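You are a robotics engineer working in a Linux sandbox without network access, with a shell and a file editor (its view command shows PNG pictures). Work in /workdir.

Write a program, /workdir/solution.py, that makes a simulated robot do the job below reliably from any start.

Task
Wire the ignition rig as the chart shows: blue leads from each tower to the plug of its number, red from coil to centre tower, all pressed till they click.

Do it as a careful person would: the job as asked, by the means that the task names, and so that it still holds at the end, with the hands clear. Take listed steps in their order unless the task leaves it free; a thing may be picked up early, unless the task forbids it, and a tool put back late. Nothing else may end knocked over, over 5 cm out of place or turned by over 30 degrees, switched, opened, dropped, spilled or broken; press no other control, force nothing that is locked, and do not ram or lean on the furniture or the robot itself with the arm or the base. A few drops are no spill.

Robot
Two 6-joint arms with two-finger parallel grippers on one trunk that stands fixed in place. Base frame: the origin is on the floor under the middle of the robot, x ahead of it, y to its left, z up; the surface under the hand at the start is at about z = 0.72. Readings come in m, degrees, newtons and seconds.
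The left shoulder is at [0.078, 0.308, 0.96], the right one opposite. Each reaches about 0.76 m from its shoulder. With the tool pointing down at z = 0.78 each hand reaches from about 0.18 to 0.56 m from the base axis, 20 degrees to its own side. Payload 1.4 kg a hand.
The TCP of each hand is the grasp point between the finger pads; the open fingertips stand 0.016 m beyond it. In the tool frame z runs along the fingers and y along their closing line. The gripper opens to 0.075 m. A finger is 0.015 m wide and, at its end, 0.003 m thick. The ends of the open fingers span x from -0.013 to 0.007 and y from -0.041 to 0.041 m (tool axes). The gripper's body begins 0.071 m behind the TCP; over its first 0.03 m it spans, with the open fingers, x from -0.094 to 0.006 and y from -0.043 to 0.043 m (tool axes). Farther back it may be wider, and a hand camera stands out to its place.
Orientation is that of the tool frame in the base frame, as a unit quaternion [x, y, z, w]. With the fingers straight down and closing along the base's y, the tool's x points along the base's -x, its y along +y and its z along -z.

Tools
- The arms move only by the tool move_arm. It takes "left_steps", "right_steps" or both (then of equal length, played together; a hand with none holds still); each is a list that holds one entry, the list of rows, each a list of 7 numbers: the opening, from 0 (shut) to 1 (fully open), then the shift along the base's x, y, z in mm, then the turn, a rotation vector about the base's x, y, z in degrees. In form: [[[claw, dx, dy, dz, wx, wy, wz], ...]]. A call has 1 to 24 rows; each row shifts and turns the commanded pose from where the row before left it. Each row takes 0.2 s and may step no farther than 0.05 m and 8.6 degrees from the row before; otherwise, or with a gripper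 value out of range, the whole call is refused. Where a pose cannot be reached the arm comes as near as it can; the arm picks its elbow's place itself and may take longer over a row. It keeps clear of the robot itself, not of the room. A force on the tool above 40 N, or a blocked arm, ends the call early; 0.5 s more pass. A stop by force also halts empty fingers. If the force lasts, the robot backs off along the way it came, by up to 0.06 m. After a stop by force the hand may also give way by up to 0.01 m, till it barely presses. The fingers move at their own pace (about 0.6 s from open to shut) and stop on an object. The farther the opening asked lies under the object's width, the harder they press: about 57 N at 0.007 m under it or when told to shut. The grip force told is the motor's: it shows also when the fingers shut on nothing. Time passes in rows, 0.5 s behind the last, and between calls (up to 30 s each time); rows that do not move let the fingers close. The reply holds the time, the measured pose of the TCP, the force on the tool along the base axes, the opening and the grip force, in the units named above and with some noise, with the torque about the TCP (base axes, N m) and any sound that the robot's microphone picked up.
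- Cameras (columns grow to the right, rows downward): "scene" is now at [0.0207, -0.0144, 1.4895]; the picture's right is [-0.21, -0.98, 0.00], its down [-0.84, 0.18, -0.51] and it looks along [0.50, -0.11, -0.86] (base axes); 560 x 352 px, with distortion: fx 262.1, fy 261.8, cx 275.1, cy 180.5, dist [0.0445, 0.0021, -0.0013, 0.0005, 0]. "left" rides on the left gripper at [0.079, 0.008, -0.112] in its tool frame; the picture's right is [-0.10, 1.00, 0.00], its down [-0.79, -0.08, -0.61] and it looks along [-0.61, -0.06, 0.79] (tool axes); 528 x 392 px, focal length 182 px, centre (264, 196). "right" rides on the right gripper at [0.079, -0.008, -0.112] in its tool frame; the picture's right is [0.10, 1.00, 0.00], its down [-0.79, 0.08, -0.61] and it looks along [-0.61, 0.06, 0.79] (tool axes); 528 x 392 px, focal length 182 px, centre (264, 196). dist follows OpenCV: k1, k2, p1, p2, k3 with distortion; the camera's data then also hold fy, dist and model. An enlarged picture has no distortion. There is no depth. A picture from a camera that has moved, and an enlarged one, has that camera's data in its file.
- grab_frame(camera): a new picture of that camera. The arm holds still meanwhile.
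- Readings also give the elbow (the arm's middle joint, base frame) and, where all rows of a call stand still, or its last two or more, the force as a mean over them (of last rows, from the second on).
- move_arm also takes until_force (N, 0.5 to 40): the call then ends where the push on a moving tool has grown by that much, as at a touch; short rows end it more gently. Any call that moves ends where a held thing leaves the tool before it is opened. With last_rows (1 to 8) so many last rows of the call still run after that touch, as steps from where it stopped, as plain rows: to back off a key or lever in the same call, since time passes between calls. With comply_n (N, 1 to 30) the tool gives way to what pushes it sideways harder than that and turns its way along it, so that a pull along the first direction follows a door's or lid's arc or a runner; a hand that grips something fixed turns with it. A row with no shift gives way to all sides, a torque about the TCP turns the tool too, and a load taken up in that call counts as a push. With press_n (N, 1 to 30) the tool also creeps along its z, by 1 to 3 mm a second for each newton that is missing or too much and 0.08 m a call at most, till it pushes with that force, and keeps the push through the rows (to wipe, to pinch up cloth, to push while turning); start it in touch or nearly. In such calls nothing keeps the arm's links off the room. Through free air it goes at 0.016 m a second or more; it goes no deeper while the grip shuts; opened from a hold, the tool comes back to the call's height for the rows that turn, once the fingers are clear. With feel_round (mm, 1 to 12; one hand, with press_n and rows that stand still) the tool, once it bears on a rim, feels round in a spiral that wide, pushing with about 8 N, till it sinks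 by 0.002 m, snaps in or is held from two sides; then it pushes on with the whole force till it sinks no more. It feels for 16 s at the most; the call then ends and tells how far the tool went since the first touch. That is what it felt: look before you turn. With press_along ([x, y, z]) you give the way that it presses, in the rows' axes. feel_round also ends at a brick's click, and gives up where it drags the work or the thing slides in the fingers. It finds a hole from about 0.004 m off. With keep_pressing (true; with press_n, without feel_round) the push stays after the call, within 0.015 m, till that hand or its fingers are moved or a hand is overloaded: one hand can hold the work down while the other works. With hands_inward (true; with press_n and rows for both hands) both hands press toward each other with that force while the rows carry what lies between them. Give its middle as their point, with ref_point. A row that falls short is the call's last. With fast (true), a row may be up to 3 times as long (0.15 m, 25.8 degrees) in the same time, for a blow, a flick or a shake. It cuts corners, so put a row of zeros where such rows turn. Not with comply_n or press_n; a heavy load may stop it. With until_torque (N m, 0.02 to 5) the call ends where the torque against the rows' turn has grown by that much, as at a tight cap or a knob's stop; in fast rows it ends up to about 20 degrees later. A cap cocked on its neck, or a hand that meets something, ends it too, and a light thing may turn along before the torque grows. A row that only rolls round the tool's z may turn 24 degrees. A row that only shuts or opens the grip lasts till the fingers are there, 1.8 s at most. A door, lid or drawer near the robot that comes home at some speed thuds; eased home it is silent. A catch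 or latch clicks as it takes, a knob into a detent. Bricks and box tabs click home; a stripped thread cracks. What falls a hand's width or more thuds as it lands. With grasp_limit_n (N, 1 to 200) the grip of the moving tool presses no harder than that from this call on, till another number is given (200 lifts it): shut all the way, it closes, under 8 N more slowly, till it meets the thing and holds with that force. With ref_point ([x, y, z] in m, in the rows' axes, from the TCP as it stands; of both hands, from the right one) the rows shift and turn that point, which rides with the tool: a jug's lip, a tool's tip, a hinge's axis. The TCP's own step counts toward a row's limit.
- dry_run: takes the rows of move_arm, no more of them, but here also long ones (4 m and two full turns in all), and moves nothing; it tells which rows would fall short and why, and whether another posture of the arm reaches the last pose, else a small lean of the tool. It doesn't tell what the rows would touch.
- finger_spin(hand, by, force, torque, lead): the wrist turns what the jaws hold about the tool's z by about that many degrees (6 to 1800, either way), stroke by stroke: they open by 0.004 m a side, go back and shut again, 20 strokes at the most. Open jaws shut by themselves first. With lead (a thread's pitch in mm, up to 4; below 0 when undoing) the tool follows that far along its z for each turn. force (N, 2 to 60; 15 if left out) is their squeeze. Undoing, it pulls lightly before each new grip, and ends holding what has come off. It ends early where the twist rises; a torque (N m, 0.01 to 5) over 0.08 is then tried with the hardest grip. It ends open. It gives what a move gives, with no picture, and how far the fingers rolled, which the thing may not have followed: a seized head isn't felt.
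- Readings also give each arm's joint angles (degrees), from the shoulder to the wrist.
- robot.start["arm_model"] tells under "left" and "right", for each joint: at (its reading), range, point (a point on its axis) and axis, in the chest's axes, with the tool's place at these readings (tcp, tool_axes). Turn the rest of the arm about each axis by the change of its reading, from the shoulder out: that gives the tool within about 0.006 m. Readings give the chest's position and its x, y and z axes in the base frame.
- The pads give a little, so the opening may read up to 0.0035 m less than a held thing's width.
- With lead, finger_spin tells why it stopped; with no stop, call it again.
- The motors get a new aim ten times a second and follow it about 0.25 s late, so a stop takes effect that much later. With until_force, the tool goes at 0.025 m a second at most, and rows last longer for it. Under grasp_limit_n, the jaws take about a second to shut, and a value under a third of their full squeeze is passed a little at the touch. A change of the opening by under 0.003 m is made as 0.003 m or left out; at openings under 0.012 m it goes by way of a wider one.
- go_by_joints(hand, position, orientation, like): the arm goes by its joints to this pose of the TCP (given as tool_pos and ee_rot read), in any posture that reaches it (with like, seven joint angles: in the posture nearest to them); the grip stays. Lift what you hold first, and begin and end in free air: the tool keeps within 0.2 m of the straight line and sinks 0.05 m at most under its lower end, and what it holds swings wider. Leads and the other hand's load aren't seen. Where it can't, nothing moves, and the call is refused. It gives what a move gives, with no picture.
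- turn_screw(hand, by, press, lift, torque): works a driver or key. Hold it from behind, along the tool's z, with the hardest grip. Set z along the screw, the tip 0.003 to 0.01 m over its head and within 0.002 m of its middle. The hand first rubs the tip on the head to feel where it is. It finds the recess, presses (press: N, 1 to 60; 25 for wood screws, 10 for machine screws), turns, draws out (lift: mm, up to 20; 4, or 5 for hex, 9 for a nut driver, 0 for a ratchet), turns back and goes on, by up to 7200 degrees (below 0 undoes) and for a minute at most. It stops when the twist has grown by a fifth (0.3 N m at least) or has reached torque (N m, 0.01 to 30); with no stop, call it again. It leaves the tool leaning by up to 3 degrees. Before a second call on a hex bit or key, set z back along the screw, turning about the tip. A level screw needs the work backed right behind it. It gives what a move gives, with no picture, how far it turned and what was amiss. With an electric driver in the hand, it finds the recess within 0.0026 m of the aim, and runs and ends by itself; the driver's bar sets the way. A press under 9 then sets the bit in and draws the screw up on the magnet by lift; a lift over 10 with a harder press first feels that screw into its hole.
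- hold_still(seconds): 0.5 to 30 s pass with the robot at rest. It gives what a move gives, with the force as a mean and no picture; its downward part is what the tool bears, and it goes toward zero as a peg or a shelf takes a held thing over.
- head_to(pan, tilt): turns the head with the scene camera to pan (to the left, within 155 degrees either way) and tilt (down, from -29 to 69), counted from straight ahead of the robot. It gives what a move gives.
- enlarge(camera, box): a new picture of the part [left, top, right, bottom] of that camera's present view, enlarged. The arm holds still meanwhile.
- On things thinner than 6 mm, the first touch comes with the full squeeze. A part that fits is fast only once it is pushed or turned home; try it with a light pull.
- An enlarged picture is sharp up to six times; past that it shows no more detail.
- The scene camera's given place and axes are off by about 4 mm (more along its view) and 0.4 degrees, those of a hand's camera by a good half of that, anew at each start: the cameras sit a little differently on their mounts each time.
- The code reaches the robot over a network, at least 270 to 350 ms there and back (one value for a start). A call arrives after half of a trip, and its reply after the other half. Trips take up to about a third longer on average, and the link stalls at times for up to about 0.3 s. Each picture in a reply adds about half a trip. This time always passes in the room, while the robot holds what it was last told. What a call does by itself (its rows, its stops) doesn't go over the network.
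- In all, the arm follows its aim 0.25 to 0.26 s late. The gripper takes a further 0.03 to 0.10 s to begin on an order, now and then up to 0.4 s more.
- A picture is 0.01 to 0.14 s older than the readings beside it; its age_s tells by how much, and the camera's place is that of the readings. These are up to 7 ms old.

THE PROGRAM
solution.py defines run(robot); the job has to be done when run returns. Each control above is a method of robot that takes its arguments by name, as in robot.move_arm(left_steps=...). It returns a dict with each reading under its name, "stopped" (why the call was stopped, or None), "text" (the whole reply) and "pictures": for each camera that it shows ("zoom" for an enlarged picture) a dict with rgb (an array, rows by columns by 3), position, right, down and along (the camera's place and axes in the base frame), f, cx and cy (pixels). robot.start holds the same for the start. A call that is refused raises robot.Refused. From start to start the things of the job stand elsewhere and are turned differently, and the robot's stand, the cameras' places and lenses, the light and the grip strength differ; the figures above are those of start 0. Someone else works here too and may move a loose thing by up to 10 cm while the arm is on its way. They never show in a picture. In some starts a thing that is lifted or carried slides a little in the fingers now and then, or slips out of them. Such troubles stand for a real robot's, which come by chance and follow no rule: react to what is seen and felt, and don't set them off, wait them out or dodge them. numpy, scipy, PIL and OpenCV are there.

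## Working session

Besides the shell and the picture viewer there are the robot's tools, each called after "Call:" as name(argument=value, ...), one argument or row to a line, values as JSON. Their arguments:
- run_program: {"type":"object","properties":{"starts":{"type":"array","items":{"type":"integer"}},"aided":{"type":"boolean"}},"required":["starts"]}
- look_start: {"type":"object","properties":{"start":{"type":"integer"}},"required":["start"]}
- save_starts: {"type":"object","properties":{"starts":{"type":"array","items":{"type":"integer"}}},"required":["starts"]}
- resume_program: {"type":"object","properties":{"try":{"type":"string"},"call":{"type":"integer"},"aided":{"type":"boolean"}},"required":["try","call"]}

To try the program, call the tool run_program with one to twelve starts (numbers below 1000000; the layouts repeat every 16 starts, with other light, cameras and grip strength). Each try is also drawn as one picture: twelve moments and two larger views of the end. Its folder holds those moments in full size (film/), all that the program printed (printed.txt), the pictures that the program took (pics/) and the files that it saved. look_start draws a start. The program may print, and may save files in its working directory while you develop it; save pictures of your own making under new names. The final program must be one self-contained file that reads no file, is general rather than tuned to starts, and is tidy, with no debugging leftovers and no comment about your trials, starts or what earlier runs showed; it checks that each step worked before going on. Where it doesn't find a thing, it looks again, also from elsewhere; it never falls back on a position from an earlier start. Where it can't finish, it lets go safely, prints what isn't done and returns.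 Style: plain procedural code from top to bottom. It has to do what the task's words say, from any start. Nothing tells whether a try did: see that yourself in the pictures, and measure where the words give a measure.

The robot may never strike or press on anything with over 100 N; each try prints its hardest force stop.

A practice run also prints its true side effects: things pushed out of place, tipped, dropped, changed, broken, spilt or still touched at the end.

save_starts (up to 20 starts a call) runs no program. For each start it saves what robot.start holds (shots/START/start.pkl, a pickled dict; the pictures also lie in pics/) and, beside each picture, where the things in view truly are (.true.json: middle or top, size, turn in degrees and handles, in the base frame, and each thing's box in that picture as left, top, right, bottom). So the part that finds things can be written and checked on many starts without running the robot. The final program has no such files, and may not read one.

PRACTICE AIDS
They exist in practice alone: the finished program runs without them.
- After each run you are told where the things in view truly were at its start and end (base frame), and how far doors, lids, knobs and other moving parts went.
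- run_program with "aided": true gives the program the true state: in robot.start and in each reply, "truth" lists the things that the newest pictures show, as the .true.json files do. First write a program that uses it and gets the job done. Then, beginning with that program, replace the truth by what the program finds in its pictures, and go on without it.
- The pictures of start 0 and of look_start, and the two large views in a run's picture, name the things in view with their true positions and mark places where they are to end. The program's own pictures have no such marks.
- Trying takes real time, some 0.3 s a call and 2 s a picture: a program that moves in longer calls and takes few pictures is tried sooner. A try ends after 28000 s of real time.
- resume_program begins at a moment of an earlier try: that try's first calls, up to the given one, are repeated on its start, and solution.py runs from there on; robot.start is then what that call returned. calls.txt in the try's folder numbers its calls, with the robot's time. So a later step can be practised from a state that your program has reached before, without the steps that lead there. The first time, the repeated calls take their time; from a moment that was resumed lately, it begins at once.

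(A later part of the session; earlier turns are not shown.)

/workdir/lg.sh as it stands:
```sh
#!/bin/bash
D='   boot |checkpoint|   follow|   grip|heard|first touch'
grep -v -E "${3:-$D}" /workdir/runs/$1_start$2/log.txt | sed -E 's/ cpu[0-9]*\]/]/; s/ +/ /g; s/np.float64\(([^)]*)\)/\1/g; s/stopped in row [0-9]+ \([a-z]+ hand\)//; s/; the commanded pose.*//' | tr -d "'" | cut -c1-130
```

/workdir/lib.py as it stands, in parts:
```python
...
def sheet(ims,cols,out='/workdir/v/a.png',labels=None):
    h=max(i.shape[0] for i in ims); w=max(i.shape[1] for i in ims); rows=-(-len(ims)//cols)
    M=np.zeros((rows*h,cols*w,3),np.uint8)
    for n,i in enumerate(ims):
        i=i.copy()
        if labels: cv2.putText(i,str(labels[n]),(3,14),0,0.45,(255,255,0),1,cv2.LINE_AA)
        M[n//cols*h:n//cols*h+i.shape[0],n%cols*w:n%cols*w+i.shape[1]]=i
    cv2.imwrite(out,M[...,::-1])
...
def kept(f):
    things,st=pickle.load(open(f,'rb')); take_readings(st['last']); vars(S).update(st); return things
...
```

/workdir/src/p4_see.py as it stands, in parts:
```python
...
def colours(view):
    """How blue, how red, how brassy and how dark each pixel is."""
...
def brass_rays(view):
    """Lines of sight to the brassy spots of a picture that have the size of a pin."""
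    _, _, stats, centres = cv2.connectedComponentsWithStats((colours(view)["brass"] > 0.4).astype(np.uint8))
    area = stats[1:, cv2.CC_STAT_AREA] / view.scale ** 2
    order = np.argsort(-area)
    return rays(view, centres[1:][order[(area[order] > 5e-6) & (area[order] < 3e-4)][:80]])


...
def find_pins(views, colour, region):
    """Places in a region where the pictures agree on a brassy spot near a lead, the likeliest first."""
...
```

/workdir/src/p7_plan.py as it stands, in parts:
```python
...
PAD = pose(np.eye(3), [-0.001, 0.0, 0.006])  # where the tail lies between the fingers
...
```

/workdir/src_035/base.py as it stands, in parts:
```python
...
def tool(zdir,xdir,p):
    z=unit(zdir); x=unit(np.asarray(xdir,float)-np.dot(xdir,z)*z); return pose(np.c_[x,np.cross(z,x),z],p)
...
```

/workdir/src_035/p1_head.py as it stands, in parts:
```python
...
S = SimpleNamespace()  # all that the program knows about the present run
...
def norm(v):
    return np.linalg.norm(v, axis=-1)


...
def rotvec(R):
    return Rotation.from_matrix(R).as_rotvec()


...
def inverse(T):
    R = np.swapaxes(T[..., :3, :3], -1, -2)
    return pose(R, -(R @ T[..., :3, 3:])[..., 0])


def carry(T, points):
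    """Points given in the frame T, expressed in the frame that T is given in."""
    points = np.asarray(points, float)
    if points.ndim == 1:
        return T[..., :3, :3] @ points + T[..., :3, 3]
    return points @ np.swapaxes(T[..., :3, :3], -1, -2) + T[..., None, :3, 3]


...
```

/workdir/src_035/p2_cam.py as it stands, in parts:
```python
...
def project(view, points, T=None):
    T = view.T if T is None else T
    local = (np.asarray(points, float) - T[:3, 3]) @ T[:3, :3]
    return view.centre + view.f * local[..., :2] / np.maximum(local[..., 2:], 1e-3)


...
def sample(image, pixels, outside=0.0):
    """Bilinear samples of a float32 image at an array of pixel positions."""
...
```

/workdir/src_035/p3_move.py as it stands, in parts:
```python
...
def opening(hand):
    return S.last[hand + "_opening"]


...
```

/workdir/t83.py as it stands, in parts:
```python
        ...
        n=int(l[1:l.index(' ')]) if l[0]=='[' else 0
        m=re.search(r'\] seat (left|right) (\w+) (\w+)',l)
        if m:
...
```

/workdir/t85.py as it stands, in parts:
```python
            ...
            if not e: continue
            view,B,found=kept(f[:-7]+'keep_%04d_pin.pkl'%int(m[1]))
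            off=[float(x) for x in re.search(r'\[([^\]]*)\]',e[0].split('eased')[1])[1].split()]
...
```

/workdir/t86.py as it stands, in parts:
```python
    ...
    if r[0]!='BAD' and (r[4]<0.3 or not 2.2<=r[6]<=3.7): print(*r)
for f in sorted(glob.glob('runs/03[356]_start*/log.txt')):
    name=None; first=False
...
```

View /workdir/v/a.png

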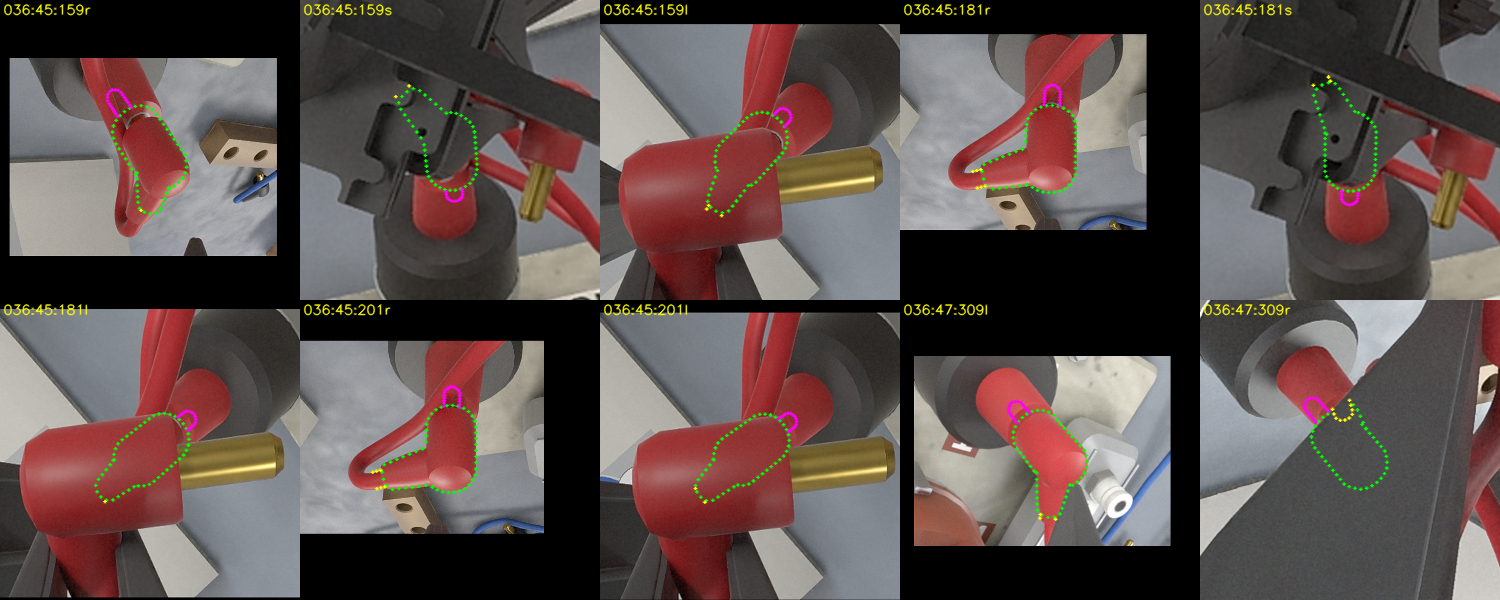

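```bash
cd /workdir && grep -E "heard" runs/036_start45/log.txt | cut -c1-150; ./lg.sh 036 33 | grep -E "scan|options|lay|pick" | cut -c1-120; ls runs/036_start33/keep*air*; cat t64.py | head -30
```

```text
[310 708s cpu141] {heard: snap}
[345 769s cpu142] {heard: snap}
[68 171s] options [(b, 2.1), (r, 10.1)]
[76 187s] pick [0.0499 0.2798 0.7252] (left, blue)
[77 201s] lay down [0.05 0.26 0.76] 95.0 161.0
[94 237s] options [(b, 5.7), (b, 7.6), (r, 4.5)]
[104 258s] pick [0.05 0.2799 0.7249] None
[115 277s] options [(b, 6.6), (r, 7.6), (r, 10.5)]
[125 296s] pick [-0.04 0.28 0.7251] (left, blue)
[126 309s] lay down [0.04 0.3 0.76] 105.0 151.0
[143 346s] options [(r, 2.9)]
[156 369s] pick [-0.04 0.2799 0.7251] (left, red)
[171 417s] scan [(0.49, 114)] [108, 72, 84, 120, 36] 
[181 448s] scan [(0.62, 102)] [90, 192] tangled
[182 464s] lay down [0.06 0.3 0.76] 56.0 157.0
[199 500s] options [(r, 4.5)]
[210 518s] pick [0.05 0.28 0.7251] (left, red)
[220 549s] scan [] [204, 54, 36, 36] tangled
[221 565s] lay down [0.04 0.29 0.76] 30.0 159.0
[238 606s] options [(r, 1.1)]
[247 624s] pick [-0.04 0.28 0.7251] (left, red)
[257 654s] scan [(0.52, 162)] [156] tangled
[259 675s] lay down [0.03 0.29 0.76] 69.0 149.0
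[277 720s] options [(r, 5.5)]
[288 741s] pick [-0.01 0.28 0.725] (left, red)
[297 770s] scan [(0.59, 186)] [186] tangled
[298 787s] lay down [0.04 0.26 0.76] 70.0 118.0
runs/036_start33/keep_0161_air.pkl
runs/036_start33/keep_0171_air.pkl
runs/036_start33/keep_0181_air.pkl
runs/036_start33/keep_0220_air.pkl
runs/036_start33/keep_0257_air.pkl
runs/036_start33/keep_0297_air.pkl
from lib import *
import lib
ims=[]
for a in sys.argv[1:]:
    r,s,n=a.split(':')
    V,holder,colour=kept(f'runs/{r}_start{s}/keep_{int(n):04d}_air.pkl')
    lib.views_of_lead=lambda *a:V
    L=[]
    fb,tc=lib.find_boots,lib.trace_cables
    def spy(v,c,reg):
        b=fb(v,c,reg); L.extend(x.line for x in b); return b
    def spy2(v,c,reg):
        b=tc(v,c,reg); L.extend(b); return b
    lib.find_boots,lib.trace_cables=spy,spy2
    res=scan_lead(holder,colour,0.1); lib.find_boots,lib.trace_cables=fb,tc
    print(a,res[2],[(len(l)*6,l[0].round(2),l[-1].round(2)) for l in L if len(l)>20])
    ims+=[cv2.resize(draw_lines(v,L),(440,327)) for v in V]
sheet(ims,4)
```

```bash
cd /workdir && python3 t64.py 036:33:181 036:33:257 036:33:297 | cut -c1-200
```

```text
036:33:181 True [(228, array([0.52, 0.04, 1.04]), array([0.51, 0.06, 1.21])), (264, array([0.46, 0.11, 0.94]), array([ 0.56, -0.05,  0.99]))]
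036:33:257 True [(168, array([ 0.39, -0.09,  1.08]), array([ 0.42, -0.04,  1.2 ])), (156, array([ 0.41, -0.05,  1.2 ]), array([ 0.4 , -0.09,  1.08])), (306, array([ 0.36, -0.  ,  1.01]), array([ 0.42,
036:33:297 True [(192, array([ 0.49, -0.12,  1.06]), array([ 0.49, -0.08,  1.19])), (192, array([ 0.49, -0.08,  1.19]), array([ 0.5 , -0.11,  1.06])), (126, array([ 0.47, -0.03,  0.98]), array([ 0.48,
```

View /workdir/v/a.png

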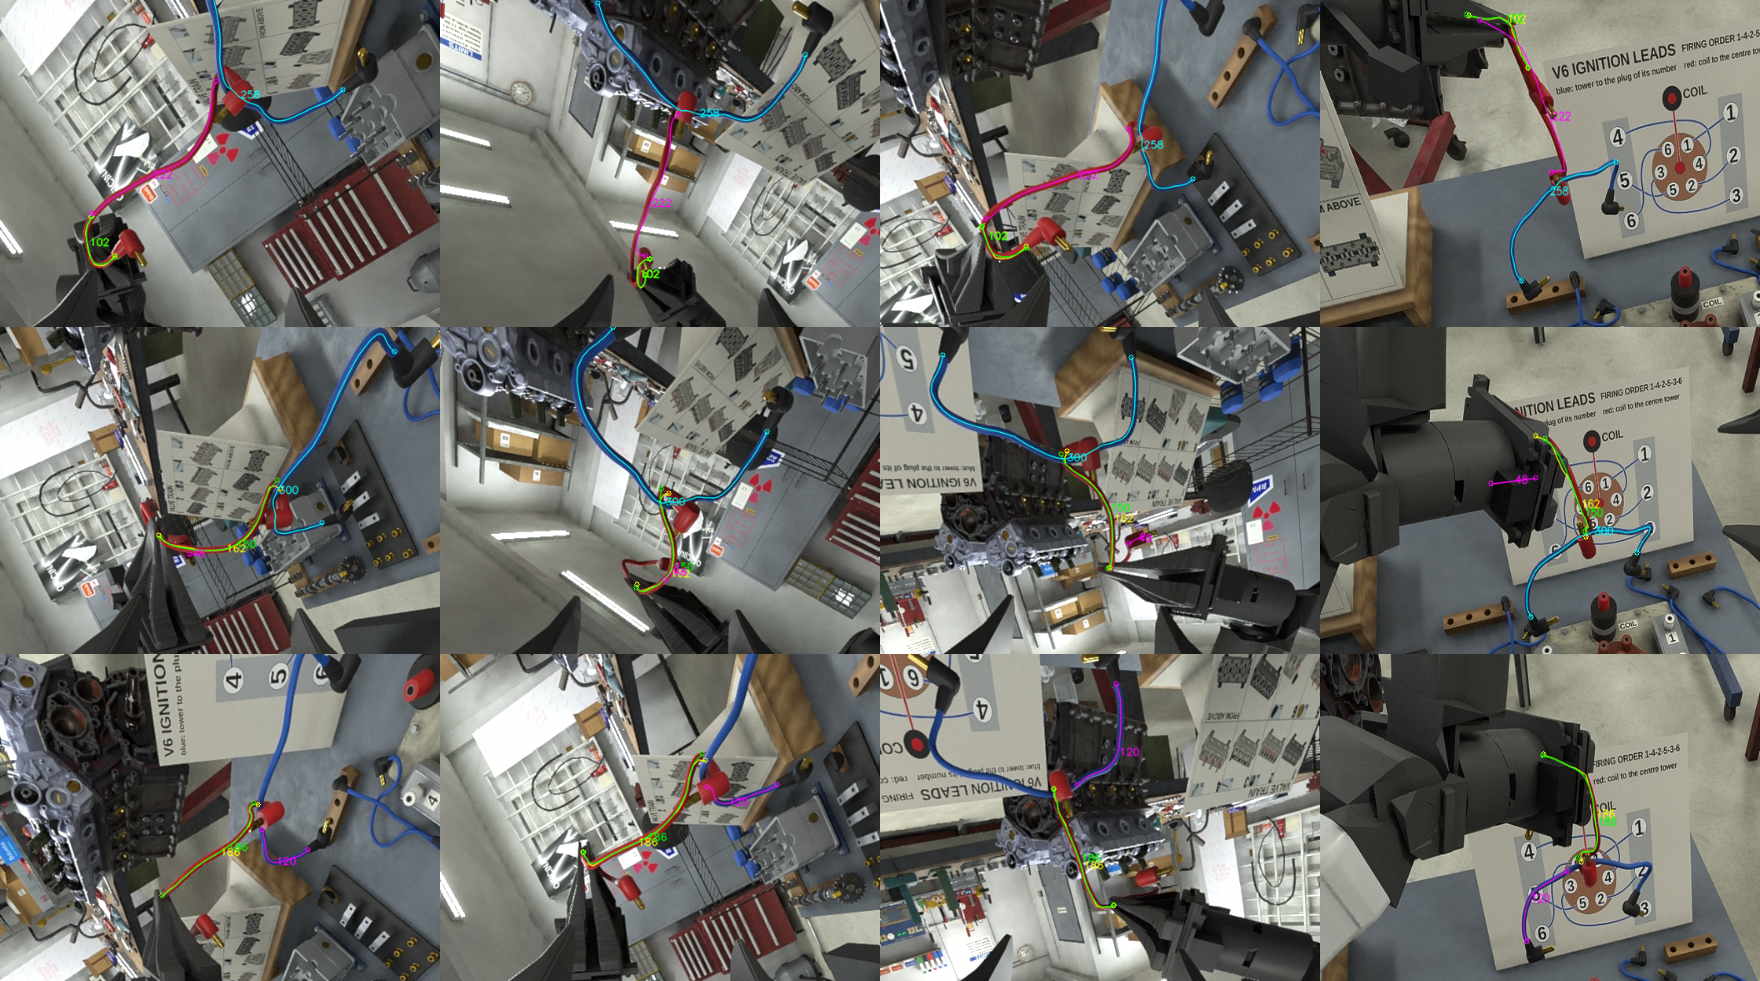

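```bash
cd /workdir && for r in 032 033 035 036; do for d in runs/${r}_start*; do echo -n "${d#runs/}: "; grep -E "\] pick .*\(|\] take (None|tang|lost|no|in)|JOB \(" $d/log.txt | sed -E 's/.*JOB.*/ |/; s/.*pick.*red.*/r/; s/.*pick.*/p/; s/.*take None/./; s/.*take tang.*/T/; s/.*take lost/L/; s/.*take no.*/N/; s/.*take in.*/W/' | tr -d '\n'; echo; done; done
```

```text
032_start0:  |p.
032_start1:  |p.. |p.. |p.. |p.
032_start10:  |pTp.
032_start12:  |pTp.. |pTp.. |p.. |p
032_start13:  |p.. |p.
032_start14:  |p.Tp.. |p.
032_start2:  |pTp... |p.. |p.
032_start3:  |p.. |p.
032_start4:  |p.. |p..
032_start5:  |p.. |p.. |p.
032_start7:  |p.Tp.
032_start9:  |pTp.. |p.. |p.. |p
033_start0:  |p..Np.. |p.. |p.. |p.. |p.. |p
033_start1:  |pWpWpTpTpTp.. |pTp.Tp.Tp.. |p.. |pTp....
033_start11:  |p.. |p.. |p.. |p.. |p.. |p.Tp.. |r.N |
033_start12:  |p.. |p.. |p.. |p.. |p.. |p.. |r.Tr.
033_start15:  |p.. |p.. |p.. |p.Tp.. |p.. |rp.. |r.T
033_start2:  |pTpTpTp.. |p.. |p.. |pWpWp.. |p.. | |r
033_start3:  |pWp.. |p.. |p.. |p.. |p.. |pTpTp.. |r.
033_start4:  |p..NpTpWp.. |p.. |p.. |p.Np...T
033_start5:  |pTp.NpTp.. |p.. |p.. |p..LrpWpWp.
033_start6:  |p......Np.........T |p.
033_start8:  |p... |p.. |rpWp.. |p.Tp..Tp.
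033_start9:  |p.. |p.. |rpWp.. |pWpWp.. |p.Tp... |
035_start16:  |p...
035_start17:  |pWpTp.. |p
035_start18:  |pTp.. |pL
035_start20:  |p... |p
035_start21:  |pTp.Np.
035_start22:  |p.. |p..
035_start23:  |p.Np..
035_start24:  |p.. |p..
035_start25:  |p.. |p..
035_start26:  |p.. |pTp..
035_start29:  |p.. |p..
035_start30:  |p.Tp...
036_start32:  |r..
036_start33:  |pprTrTrTrT
036_start34:  |r...
036_start35:  |r..
036_start36:  |prTrWrWr..
036_start37:  |pr..
036_start39:  |rTr...
036_start42:  |pr..
036_start43:  |r..
036_start44:  |rTpprWrWr
036_start45:  |r...
036_start47:  |pr...
```

```bash
cd /workdir && for s in 32 35 36 37 42 45; do ./lg.sh 036 $s 'XXX' | grep -B4 "take cost inf" | grep -E "boot |scan" | cut -c1-100 | sed "s/^/$s /"; done; cat src/p5_trace.py | sed -n 150,229p
```

```text
32 [161 382s] scan [(0.66, 222)] [228, 60] 
32 [174 419s] boot 0.11 0
32 [174 419s] boot 0.05 0
32 [174 419s] scan [] [306] 
32 [185 465s] boot 0.17 0
32 [185 465s] boot 0.08 0
32 [185 465s] scan [] [252] 
35 [124 296s] boot 0.12 0
35 [124 296s] boot 0.14 0
35 [124 296s] scan [] [300, 48, 54, 78] 
35 [134 336s] boot 0.08 0
35 [134 336s] boot 0.09 0
35 [134 336s] scan [] [] 
37 [144 346s] boot 0.14 0
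37 [144 346s] boot 0.11 0
37 [144 346s] scan [] [60] 
42 [191 495s] boot 0.18 0
42 [191 495s] boot 0.06 0
42 [191 495s] scan [] [120, 18, 138] 
45 [243 589s] boot 0.04 0
45 [243 589s] boot 0.17 0
45 [243 589s] scan [] [246, 114, 6] 
                line = follow(views, ridges, line[-1], unit(line[-3:-2] - line[-1]))
        seeds = seeds[norm(seeds - seed) > 0.008]
        if len(line) >= 6 and np.median(bench_distance(line)) > -0.002:
            line[1:-1] = (line[:-2] + 2 * line[1:-1] + line[2:]) / 4
            lines.append(line)
            explain(views, ridges, denser(line))
    return lines


def trace_from_boot(views, ridges, B):
    """The cable that leaves a boot's tail."""
    return follow(views, ridges, carry(B, TAIL_END), SIGHTS[SIGHTS @ B[:3, 0] < -0.8])


def find_boots(views, colour, region):
    """The boots in a region, each with the cable that leaves it. The pictures are shifted to agree on them."""
    turns = (frame(spread_directions(130), np.array([0.3, 0.5, 0.8]), np.zeros(3))[:, None, :3, :3]
             @ turn(2, np.radians(np.arange(0, 360, 20)))).reshape(-1, 3, 3)
    ridges = [ridge(view, colour) for view in views]

    def fitted(start):
        B, shares, shifts = fit_boot(views, colour, start, np.array([0.003] * 3 + [0.2, 0.2, 0.3]))
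        moved = [SimpleNamespace(**{**vars(view), "T": shifted(view.T, -shift)}) for view, shift in zip(views, shifts)]
        share = np.sort(shares)[-3:].mean()
        line = trace_from_boot(moved, ridges, B) if share > 0.35 else []
        return SimpleNamespace(pose=B, line=line, share=share, shifts=shifts * (shares > 0.4)[:, None], shares=shares,
                               spots=np.array([project(view, B[:3, 3]) / view.scale for view in moved]),
                               merit=share + 0.15 * min(len(line) / 10, 1))

    boots = []
    for pin in find_pins(views, colour, region)[:8]:
        if any(norm(carry(boot.pose, PIN_MIDDLE) - pin) < 0.015 for boot in boots):
            continue
        fits = [fitted(start) for start in likely_boots(views, colour, pose(turns, pin - turns @ PIN_MIDDLE), 2)]
        boot = max(fits, key=lambda fit: fit.merit)
        if boot.share > 0.33 and boot.merit < 0.85:
            fits += [fitted(boot.pose @ pose(turn(2, roll), np.zeros(3))) for roll in np.radians([60, 120, 180, 240, 300])]
            boot = max(fits, key=lambda fit: fit.merit)
        say('   boot %.2f %d' % (boot.share, len(boot.line)))
        if boot.share > 0.45 and len(boot.line) > 5:
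            boots = [other for other in boots if other.merit > boot.merit or not same_boot(boot, other)]
            if not any(same_boot(boot, other) for other in boots):
                boots.append(boot)
                for view, shift in zip(views, boot.shifts):
                    view.T = shifted(view.T, -shift / len(boots))
    return boots


def same_boot(a, b):
    """Whether two finds are one boot: they share a place, the cable that leaves them, or their outline in some picture."""
    apart = norm(a.pose[:3, 3] - b.pose[:3, 3])
    shared = np.median(norm(a.line[4:14, None] - denser(b.line[:24])).min(1))
    alike = (norm(a.spots - b.spots) < 0.004) & (np.minimum(a.shares, b.shares) > 0.45)
    return apart < 0.012 or (apart < 0.04 and shared < 0.005) or alike.any()


def denser(line):
    at = np.arange(0, len(line) - 0.9, 0.25)
    return np.stack([np.interp(at, np.arange(len(line)), c) for c in line.T], -1)


def survey(hand, centre, half):
    """Pictures of a patch of the bench from the scene camera and from several places of a hand's camera."""
    corners = centre + np.array([[x, y, z] for x in (-1, 1) for y in (-1, 1) for z in (0, 1)]) * np.r_[half, 0.04]
    views = [look("scene", corners, 0.01)]
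    register(views[0], 0.01, 6)
    options = viewing_poses(hand, centre, 0.27, 0.36)
    eyes = unit((forward(hand, options) @ mount(hand))[:, :3, 3] - centre)
    visited = [unit(views[0].T[:3, 3] - centre)]
    for _ in range(7):
        if len(views) == 5 or not len(options):
            break
        novelty = np.min([norm(eyes - eye) for eye in visited], 0).clip(max=0.6)
        k = (novelty + 0.6 * eyes[:, 2] - 0.1 * norm(options - joints(hand))).argmax()
        visited.append(eyes[k])
        if travel({hand: options[k]}):
            views.append(look(hand, corners, 0.0))
            register(views[-1], 0.035, 5)
    align_views(views)
    return views
```

```bash
cd /workdir && python3 t64.py 036:32:174 036:35:124 036:35:134 036:37:144 036:42:191 | cut -c1-20
```

```text
036:32:174 False [(3
036:35:124 False [(3
036:35:134 False []
036:37:144 False []
036:42:191 False [(1
```

View /workdir/v/a.png

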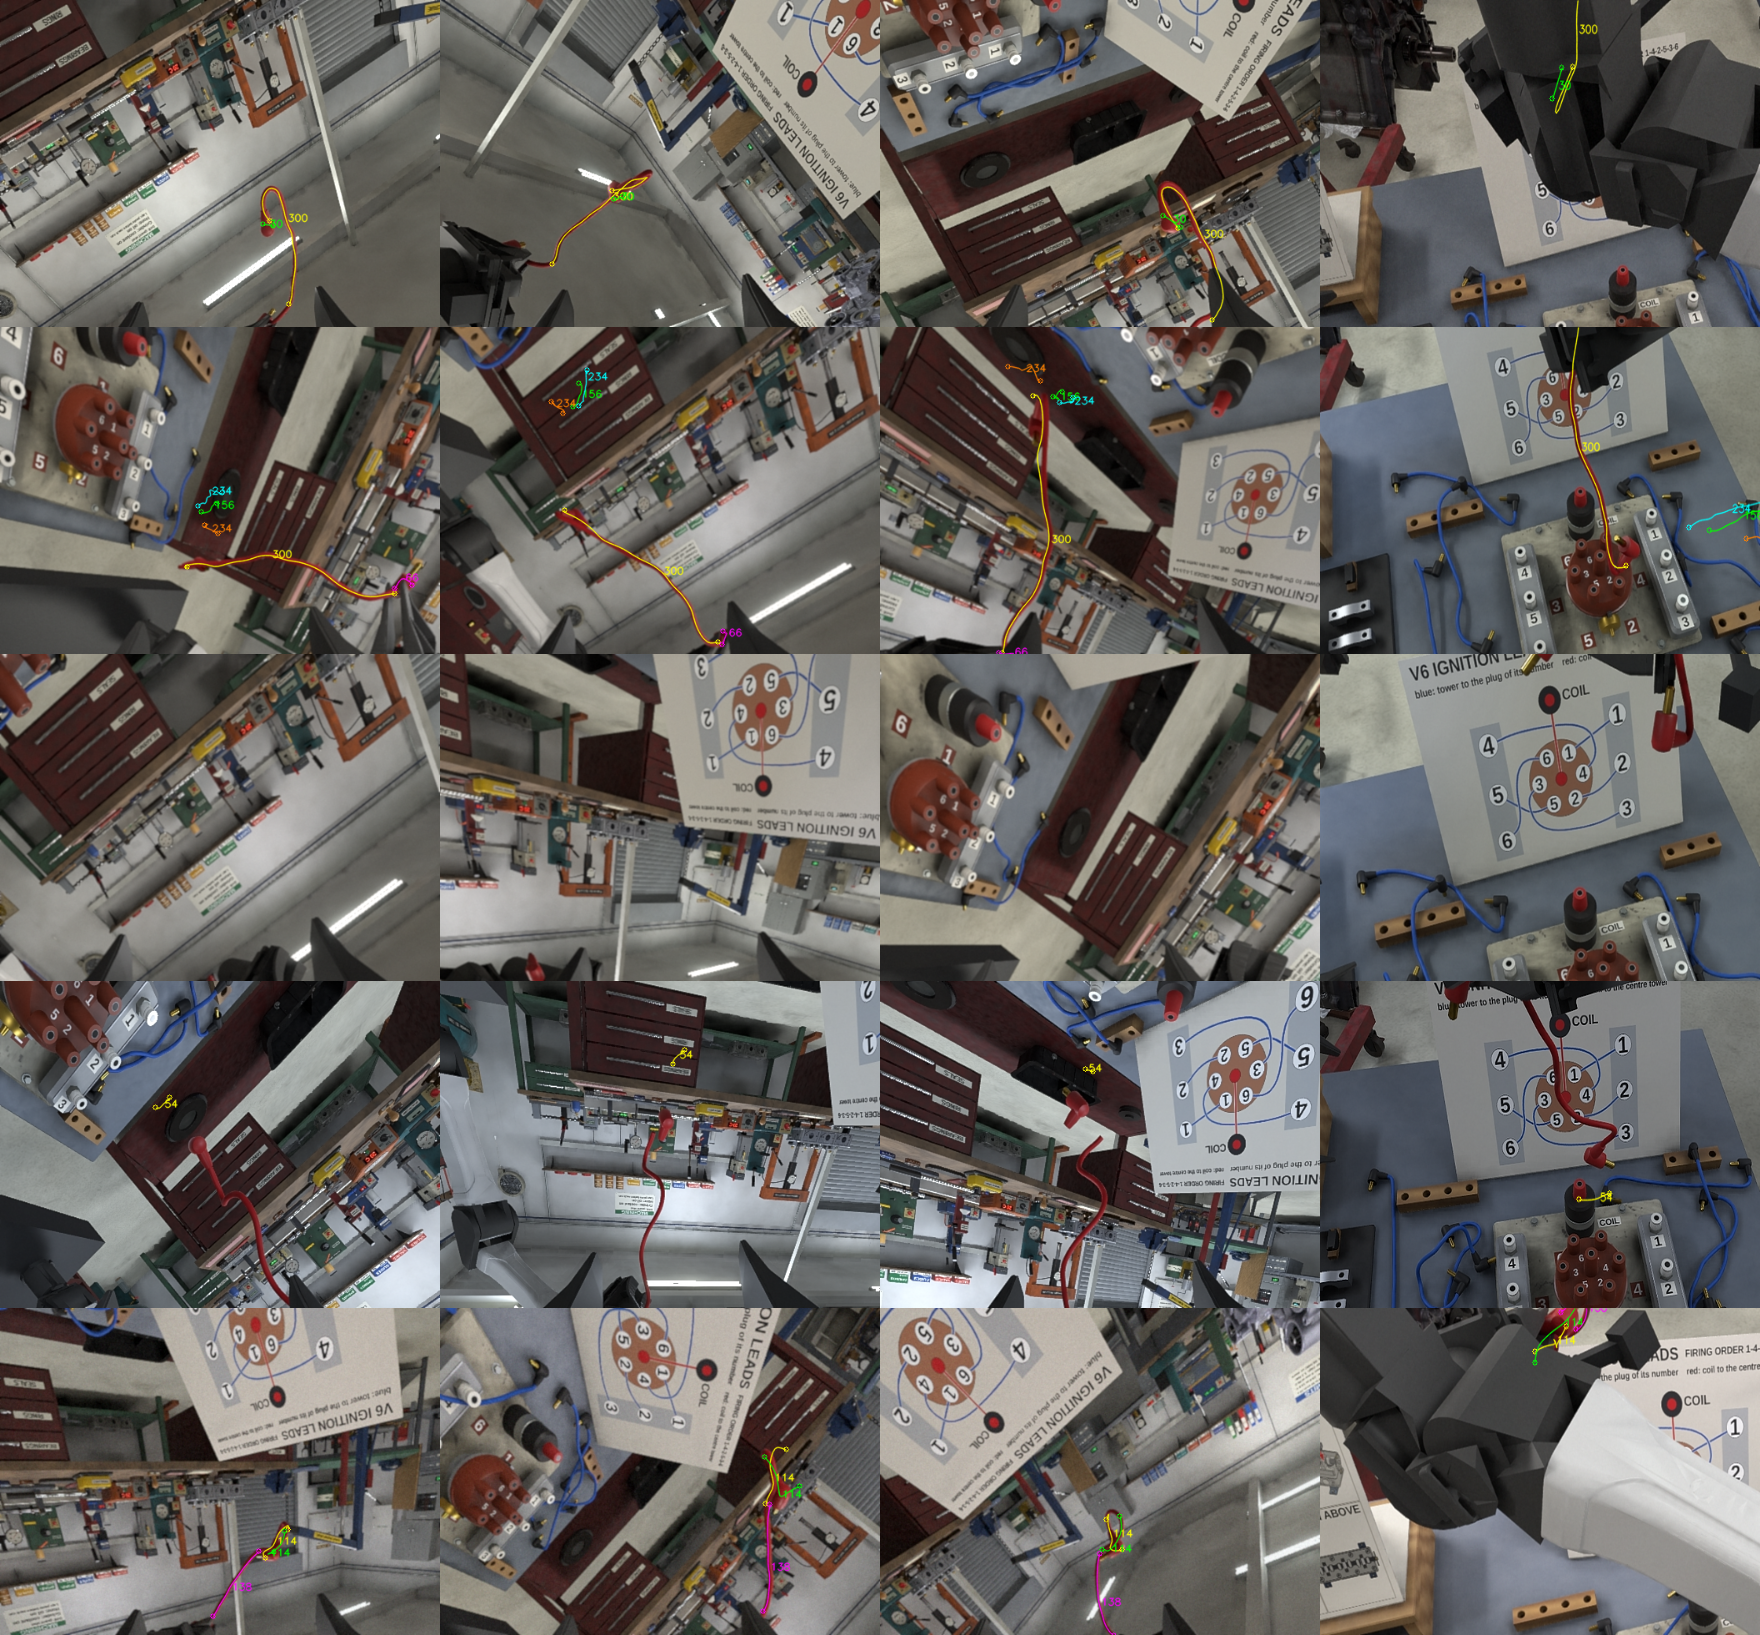

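```bash
cd /workdir && cat > t87.py <<'EOF'
from lib import *
ims=[]
for a,c in (('32:174',None),('35:124',None),('37:144',None),('42:191',None),('45:243',None)):
    s,n=a.split(':')
    V,holder,colour=kept(f'runs/036_start{s}/keep_{int(n):04d}_air.pkl')
    top=tool(holder)[:3,3]
    # red blob by voxel vote
    g=top+np.stack(np.meshgrid(np.arange(-.15,.15,.004),np.arange(-.15,.15,.004),np.arange(-.34,-.08,.004)),-1).reshape(-1,3)
    sc=sum(sample(cv2.blur(colours(v)['red'],(int(.012*v.scale),)*2),project(v,g)) for v in V[:3]); c=g[sc.argmax()]
    for v in V[:3]:
        u=project(v,c); k=200/(0.09*v.scale); M=np.array([[k,0,100-k*u[0]],[0,k,100-k*u[1]]])
        ims.append((255*(cv2.warpAffine(v.rgb,M,(200,200),flags=cv2.INTER_CUBIC)/255.)**.6).astype(np.uint8))
        m=colours(v); ims.append(cv2.warpAffine((255*np.dstack([m['red'],m['brass'],0*m['red']])).astype(np.uint8),M,(200,200)))
    pins=find_pins(V,'red',lambda p:(norm(p[:,:2]-top[:2])<0.22)&(p[:,2]>0.87)&(p[:,2]<top[2]+.12))
    print(a,[round(norm(p-c),3) for p in pins],[len(brass_rays(v)) for v in V])
sheet(ims,6)
EOF
python3 t87.py | sed 's/np.float..//g'
```

```text
32:174 [(0.136), (0.252), (0.215), (0.216)] [15, 13, 16, 3]
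35:124 [(0.02), (0.1), (0.214), (0.229), (0.19), (0.155), (0.175), (0.232)] [13, 14, 12, 20]
37:144 [(0.023), (0.222), (0.092), (0.276), (0.267)] [10, 6, 8, 12]
42:191 [(0.036), (0.217), (0.202), (0.185), (0.17), (0.315), (0.261), (0.248), (0.257)] [13, 10, 11, 3]
45:243 [(0.267), (0.249), (0.276), (0.203), (0.273), (0.256), (0.264), (0.237), (0.232), (0.188), (0.221), (0.248), (0.264)] [24, 25, 25, 6]
```

View /workdir/v/a.png

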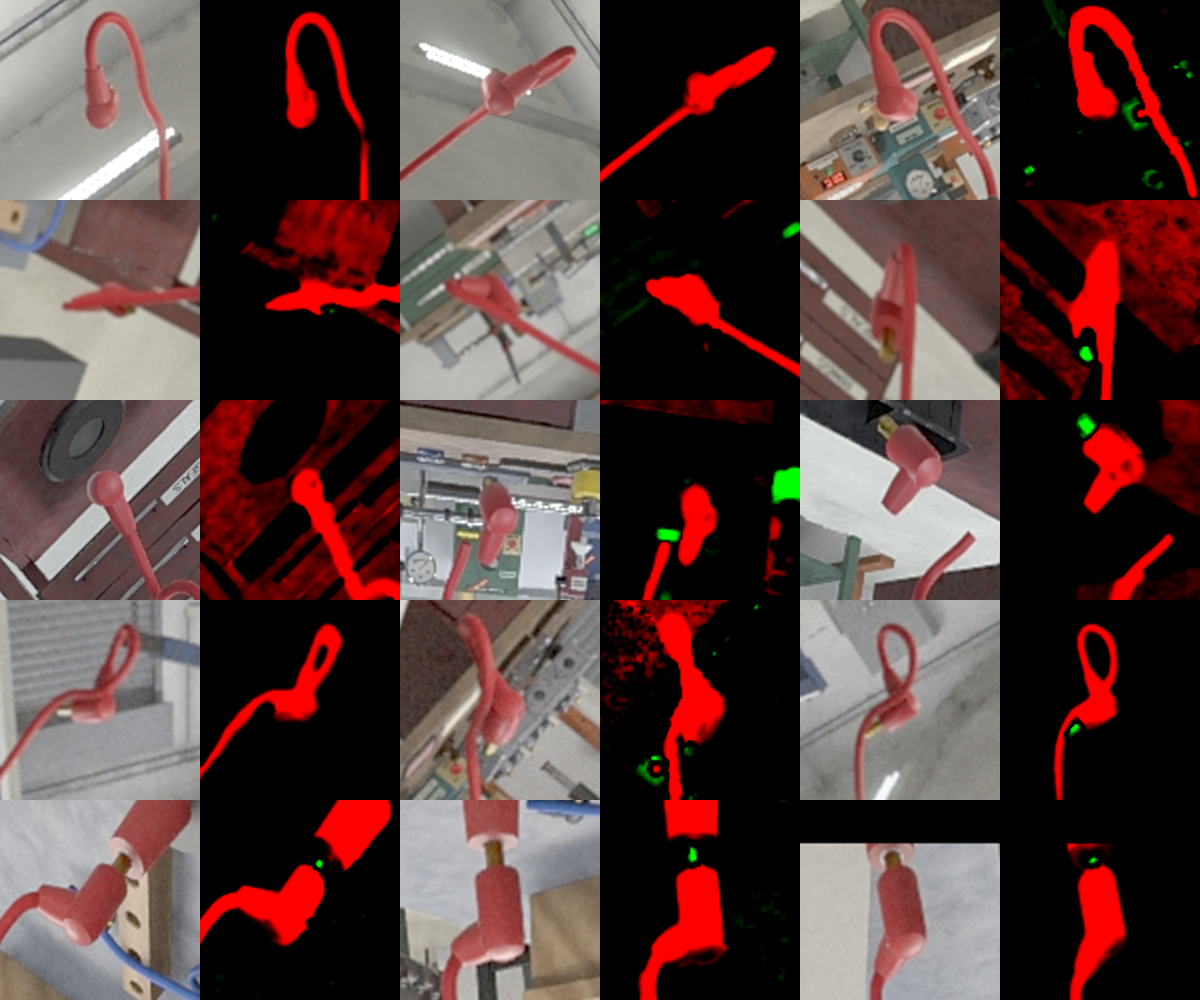

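```bash
cd /workdir && ./lg.sh 036 42 '   boot |checkpoint|   follow|heard|way 599' | awk -F'[][ ]' '($2>=285 && $2<=345) || ($2>=222 && $2<=233)' | cut -c1-110; cat > t88.py <<'EOF'
from lib import *
ims=[];lab=[]
for a in sys.argv[1:]:
    r,s,n=a.split(':')
    view,B,found=kept(f'runs/{r}_start{s}/keep_{int(n):04d}_pin.pkl')
    steps=np.arange(-120,121)*0.000125
    grid=found+np.stack(np.broadcast_arrays(steps,steps[:,None],0.0),-1)
    im=sample(view.rgb.astype(np.float32),project(view,grid)).astype(np.uint8)
    for rr in (3.9,4.7,9.05):
        for t in np.arange(0,6.28,.4): cv2.circle(im,(int(120+8*rr*np.cos(t)),int(120+8*rr*np.sin(t))),1,(0,255,0),-1)
    ims.append(im); lab.append(a)
sheet(ims,6,labels=lab)
EOF
python3 t88.py 036:34:197 036:34:218 036:34:330 036:34:332 036:34:334 036:34:336 036:42:289 036:42:291 036:42:293 036:42:335 036:45:141 036:45:143
```

```text
[222 573s] seat right coil {left: -60.0, right: -20.0} cost 4.5 [ -2. -19. -7.]
[224 573s] grip right [0.65 0.63] [ 1.5 -1.1 -1.4] [ 1. -1. -2.]
[225 576s] hover [-0.6 0.9 1. ] [-1. 0. 3.] q3 67
[226 576s] pin [-4.3 -0.3 24.9] read [-2.6 -1.5 23.7] 0.73 0.9
[228 578s] pin [-0.2 0. 4.9] read [-0.9 0.9 4.9] 0.66 0.92
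[231 584s] land u -4.2 v -0.2 z -12.0 0.5 brass 0.0 [ 2.6 -1.3 -9.5] cover 6
[232 587s] COVERED
[232 587s] ENTER False
[233 588s] pull 0 -11.2 [-10. -3. -0.] 0.0084
[285 675s] seat right coil {left: -50.0, right: 40.0} cost 6.8 [ -1. -36. -7.]
[287 675s] grip right [0.79 0.28] [ 0.2 -0.2 -0. ] [1. 1. 1.]
[288 678s] hover [-0.8 1.2 0. ] [-1. 0. 2.] q3 95
[289 678s] pin [-2.7 -1.3 21.6] read [-3.1 -1.5 22.2] 0.67 0.89
[291 680s] pin [-0.1 0.2 5.4] read [-1.1 -0.5 6.4] 0.56 0.84
[294 686s] land u -4.3 v -0.2 z -1.8 0.44 brass 0.5 [-0.1 -1.4 -4.8] cover 1
[297 689s] pin [-0.8 -0.6 4.8] read [-0.5 -1. 5.3] 0.52 0.84
[300 695s] land u -18.9 v 3.7 z -4.4 0.41 brass 1.0 [-9.6 -5.7 -7.3] cover 0
[303 699s] pin [-12.2 -9.2 8.9] read [-10.4 -7.4 7.2] 0.5 0.88
[305 701s] pin [ 5.7 -0.8 11. ] read [ 3.2 0.2 11.4] 0.55 0.85
[307 703s] pin [2.9 1.8 8.4] read [2.7 1.8 8.8] 0.58 0.84
[310 709s] land u -4.6 v 1.9 z -2.2 0.42 brass 0.7 [-2.7 -0.2 -5.8] cover 0
[313 713s] pin [-2.3 0.7 3.3] read [-1.5 1. 3.5] 0.48 0.81
[315 715s] pin [0.8 1.7 6.4] read [0.2 1.3 6.9] 0.55 0.81
[318 720s] land u -9.2 v 2.9 z -2.4 0.46 brass 0.2 [-5.4 -4.5 -5.7] cover 0
[321 725s] pin [-8.1 -4.2 7.1] read [-6.4 -5.3 6. ] 0.52 0.82
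[323 727s] pin [ 5.3 1.1 10.1] read [ 3.1 2.2 10.8] 0.56 0.81
[326 733s] land u -4.5 v 0.7 z -2.5 0.42 brass 0.8 [-1.1 -1.7 -5.8] cover 0
[329 737s] pin [0.2 2.5 3.3] read [-0.3 -1.3 5.7] 0.49 0.78
[332 743s] land u -40.2 v 13.0 z -12.1 0.48 brass 1.0 [-25. -9.8 -14.9] cover 0
[335 748s] pin [-31.1 -12.7 10.2] read [-29.4 -10.8 8.3] 0.6 0.92
[335 748s] ENTER False
[336 750s] pull 0 12.0 [ 6. 2. -1.] 0.0083
[341 753s] grip right [0.77 0.04 0.03] [ 0.6 -0.5 -0.3] [-0. 0. 1.]
[341 753s] seat failed True False [array([-0., 0., -4.]), array([ 0., 0., -1.])]
[341 753s] waits {left: 0.4, right: 0.5}
[343 764s] seat right centre tower {left: -80.0, right: -40.0} cost 8.9 [ -2. -38. -8.]Traceback (most recent call last):
  File "/workdir/t88.py", line 5, in <module>
    view,B,found=kept(f'runs/{r}_start{s}/keep_{int(n):04d}_pin.pkl')
                 ~~~~^^^^^^^^^^^^^^^^^^^^^^^^^^^^^^^^^^^^^^^^^^^^^^^^
  File "/workdir/lib.py", line 36, in kept
    things,st=pickle.load(open(f,'rb')); take_readings(st['last']); vars(S).update(st); return things
                          ~~~~^^^^^^^^
FileNotFoundError: [Errno 2] No such file or directory: 'runs/036_start42/keep_0293_pin.pkl'
```

View /workdir/v/a.png

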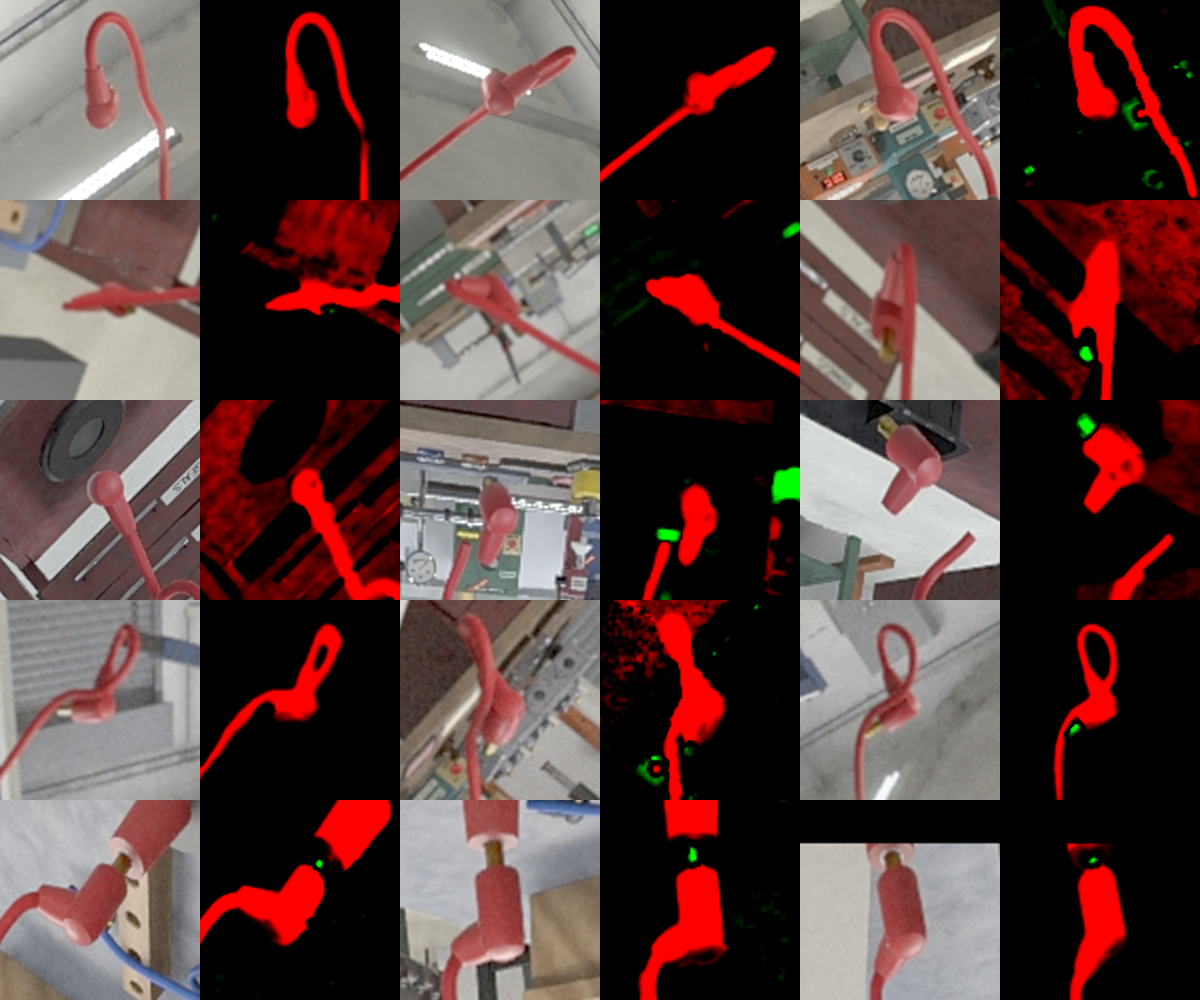

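```bash
cd /workdir && cat > t89.py <<'EOF'
from lib import *
import re
rows=[]
for f in sorted(glob.glob('runs/03[356]_start*/log.txt')):
    L=open(f).read().split('\n'); 
    for i,l in enumerate(L):
        m=re.search(r'\] seat (left|right) (\w+)',l)
        if not m: continue
        res='?'; lands=0; first=None
        for k in L[i+1:i+150]:
            if re.search(r'\] seat (left|right)',k): break
            if re.search(r'\]\s+pin',k) and first is None: first=int(k[1:k.index(' ')])
            lands+='land' in k
            if 'snap' in k: res='ok'; break
            if 'failed' in k: res='BAD'; break
        if first is None: continue
        kept(f[:-7]+'keep_%04d_pin.pkl'%first); h=m[1]
        g=carry(inverse(S.held[h]),PAD[:3,3]); 
        # where the tail axis passes the pads
        ax=carry(S.held[h],np.array([[x,0,-0.0045] for x in (-0.0085,-0.023)]))
        rows.append((opening(h),res,lands,g*1000,np.degrees(rotvec(S.held[h][:3,:3].T)).round(),ax*1000,f[5:-8],first))
pickle.dump(rows,open('t89.pkl','wb'))
o=np.array([r[0] for r in rows]); bad=np.array([r[1]=='BAD' for r in rows]); n=np.array([r[2] for r in rows]); gx=np.array([r[3][0] for r in rows]); tilt=np.array([r[4][1] for r in rows])
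for a,b in zip([7,8.5,9,9.5,10,10.5,11],[8.5,9,9.5,10,10.5,11,14]):
    k=(o*1000>=a)&(o*1000<b); print(a,b,k.sum(),bad[k].sum(),n[k].mean().round(1),gx[k].mean().round(1))
for a,b in zip([-60,-35,-28,-20,-10,0],[-35,-28,-20,-10,0,40]):
    k=(tilt>=a)&(tilt<b); print('tilt',a,b,k.sum(),bad[k].sum(),n[k].mean().round(1),o[k].mean().round(4))
EOF
python3 t89.py; python3 t88.py 036:34:197 036:34:218 036:34:330 036:34:332 036:34:334 036:34:336 036:42:289 036:42:291 036:42:294 036:42:335 036:45:141 036:45:143
```

```text
7 8.5 6 4 2.3 -21.3
8.5 9 1 1 2.0 -23.8
9 9.5 23 5 1.3 -20.4
9.5 10 52 4 1.4 -18.9
10 10.5 63 6 1.4 -17.7
10.5 11 24 1 1.4 -17.5
11 14 5 0 1.0 -16.3
tilt -60 -35 6 2 2.2 0.009
tilt -35 -28 17 3 1.4 0.0099
tilt -28 -20 34 4 1.2 0.0099
tilt -20 -10 50 9 1.4 0.01
tilt -10 0 29 1 1.4 0.0101
tilt 0 40 38 2 1.6 0.01
```

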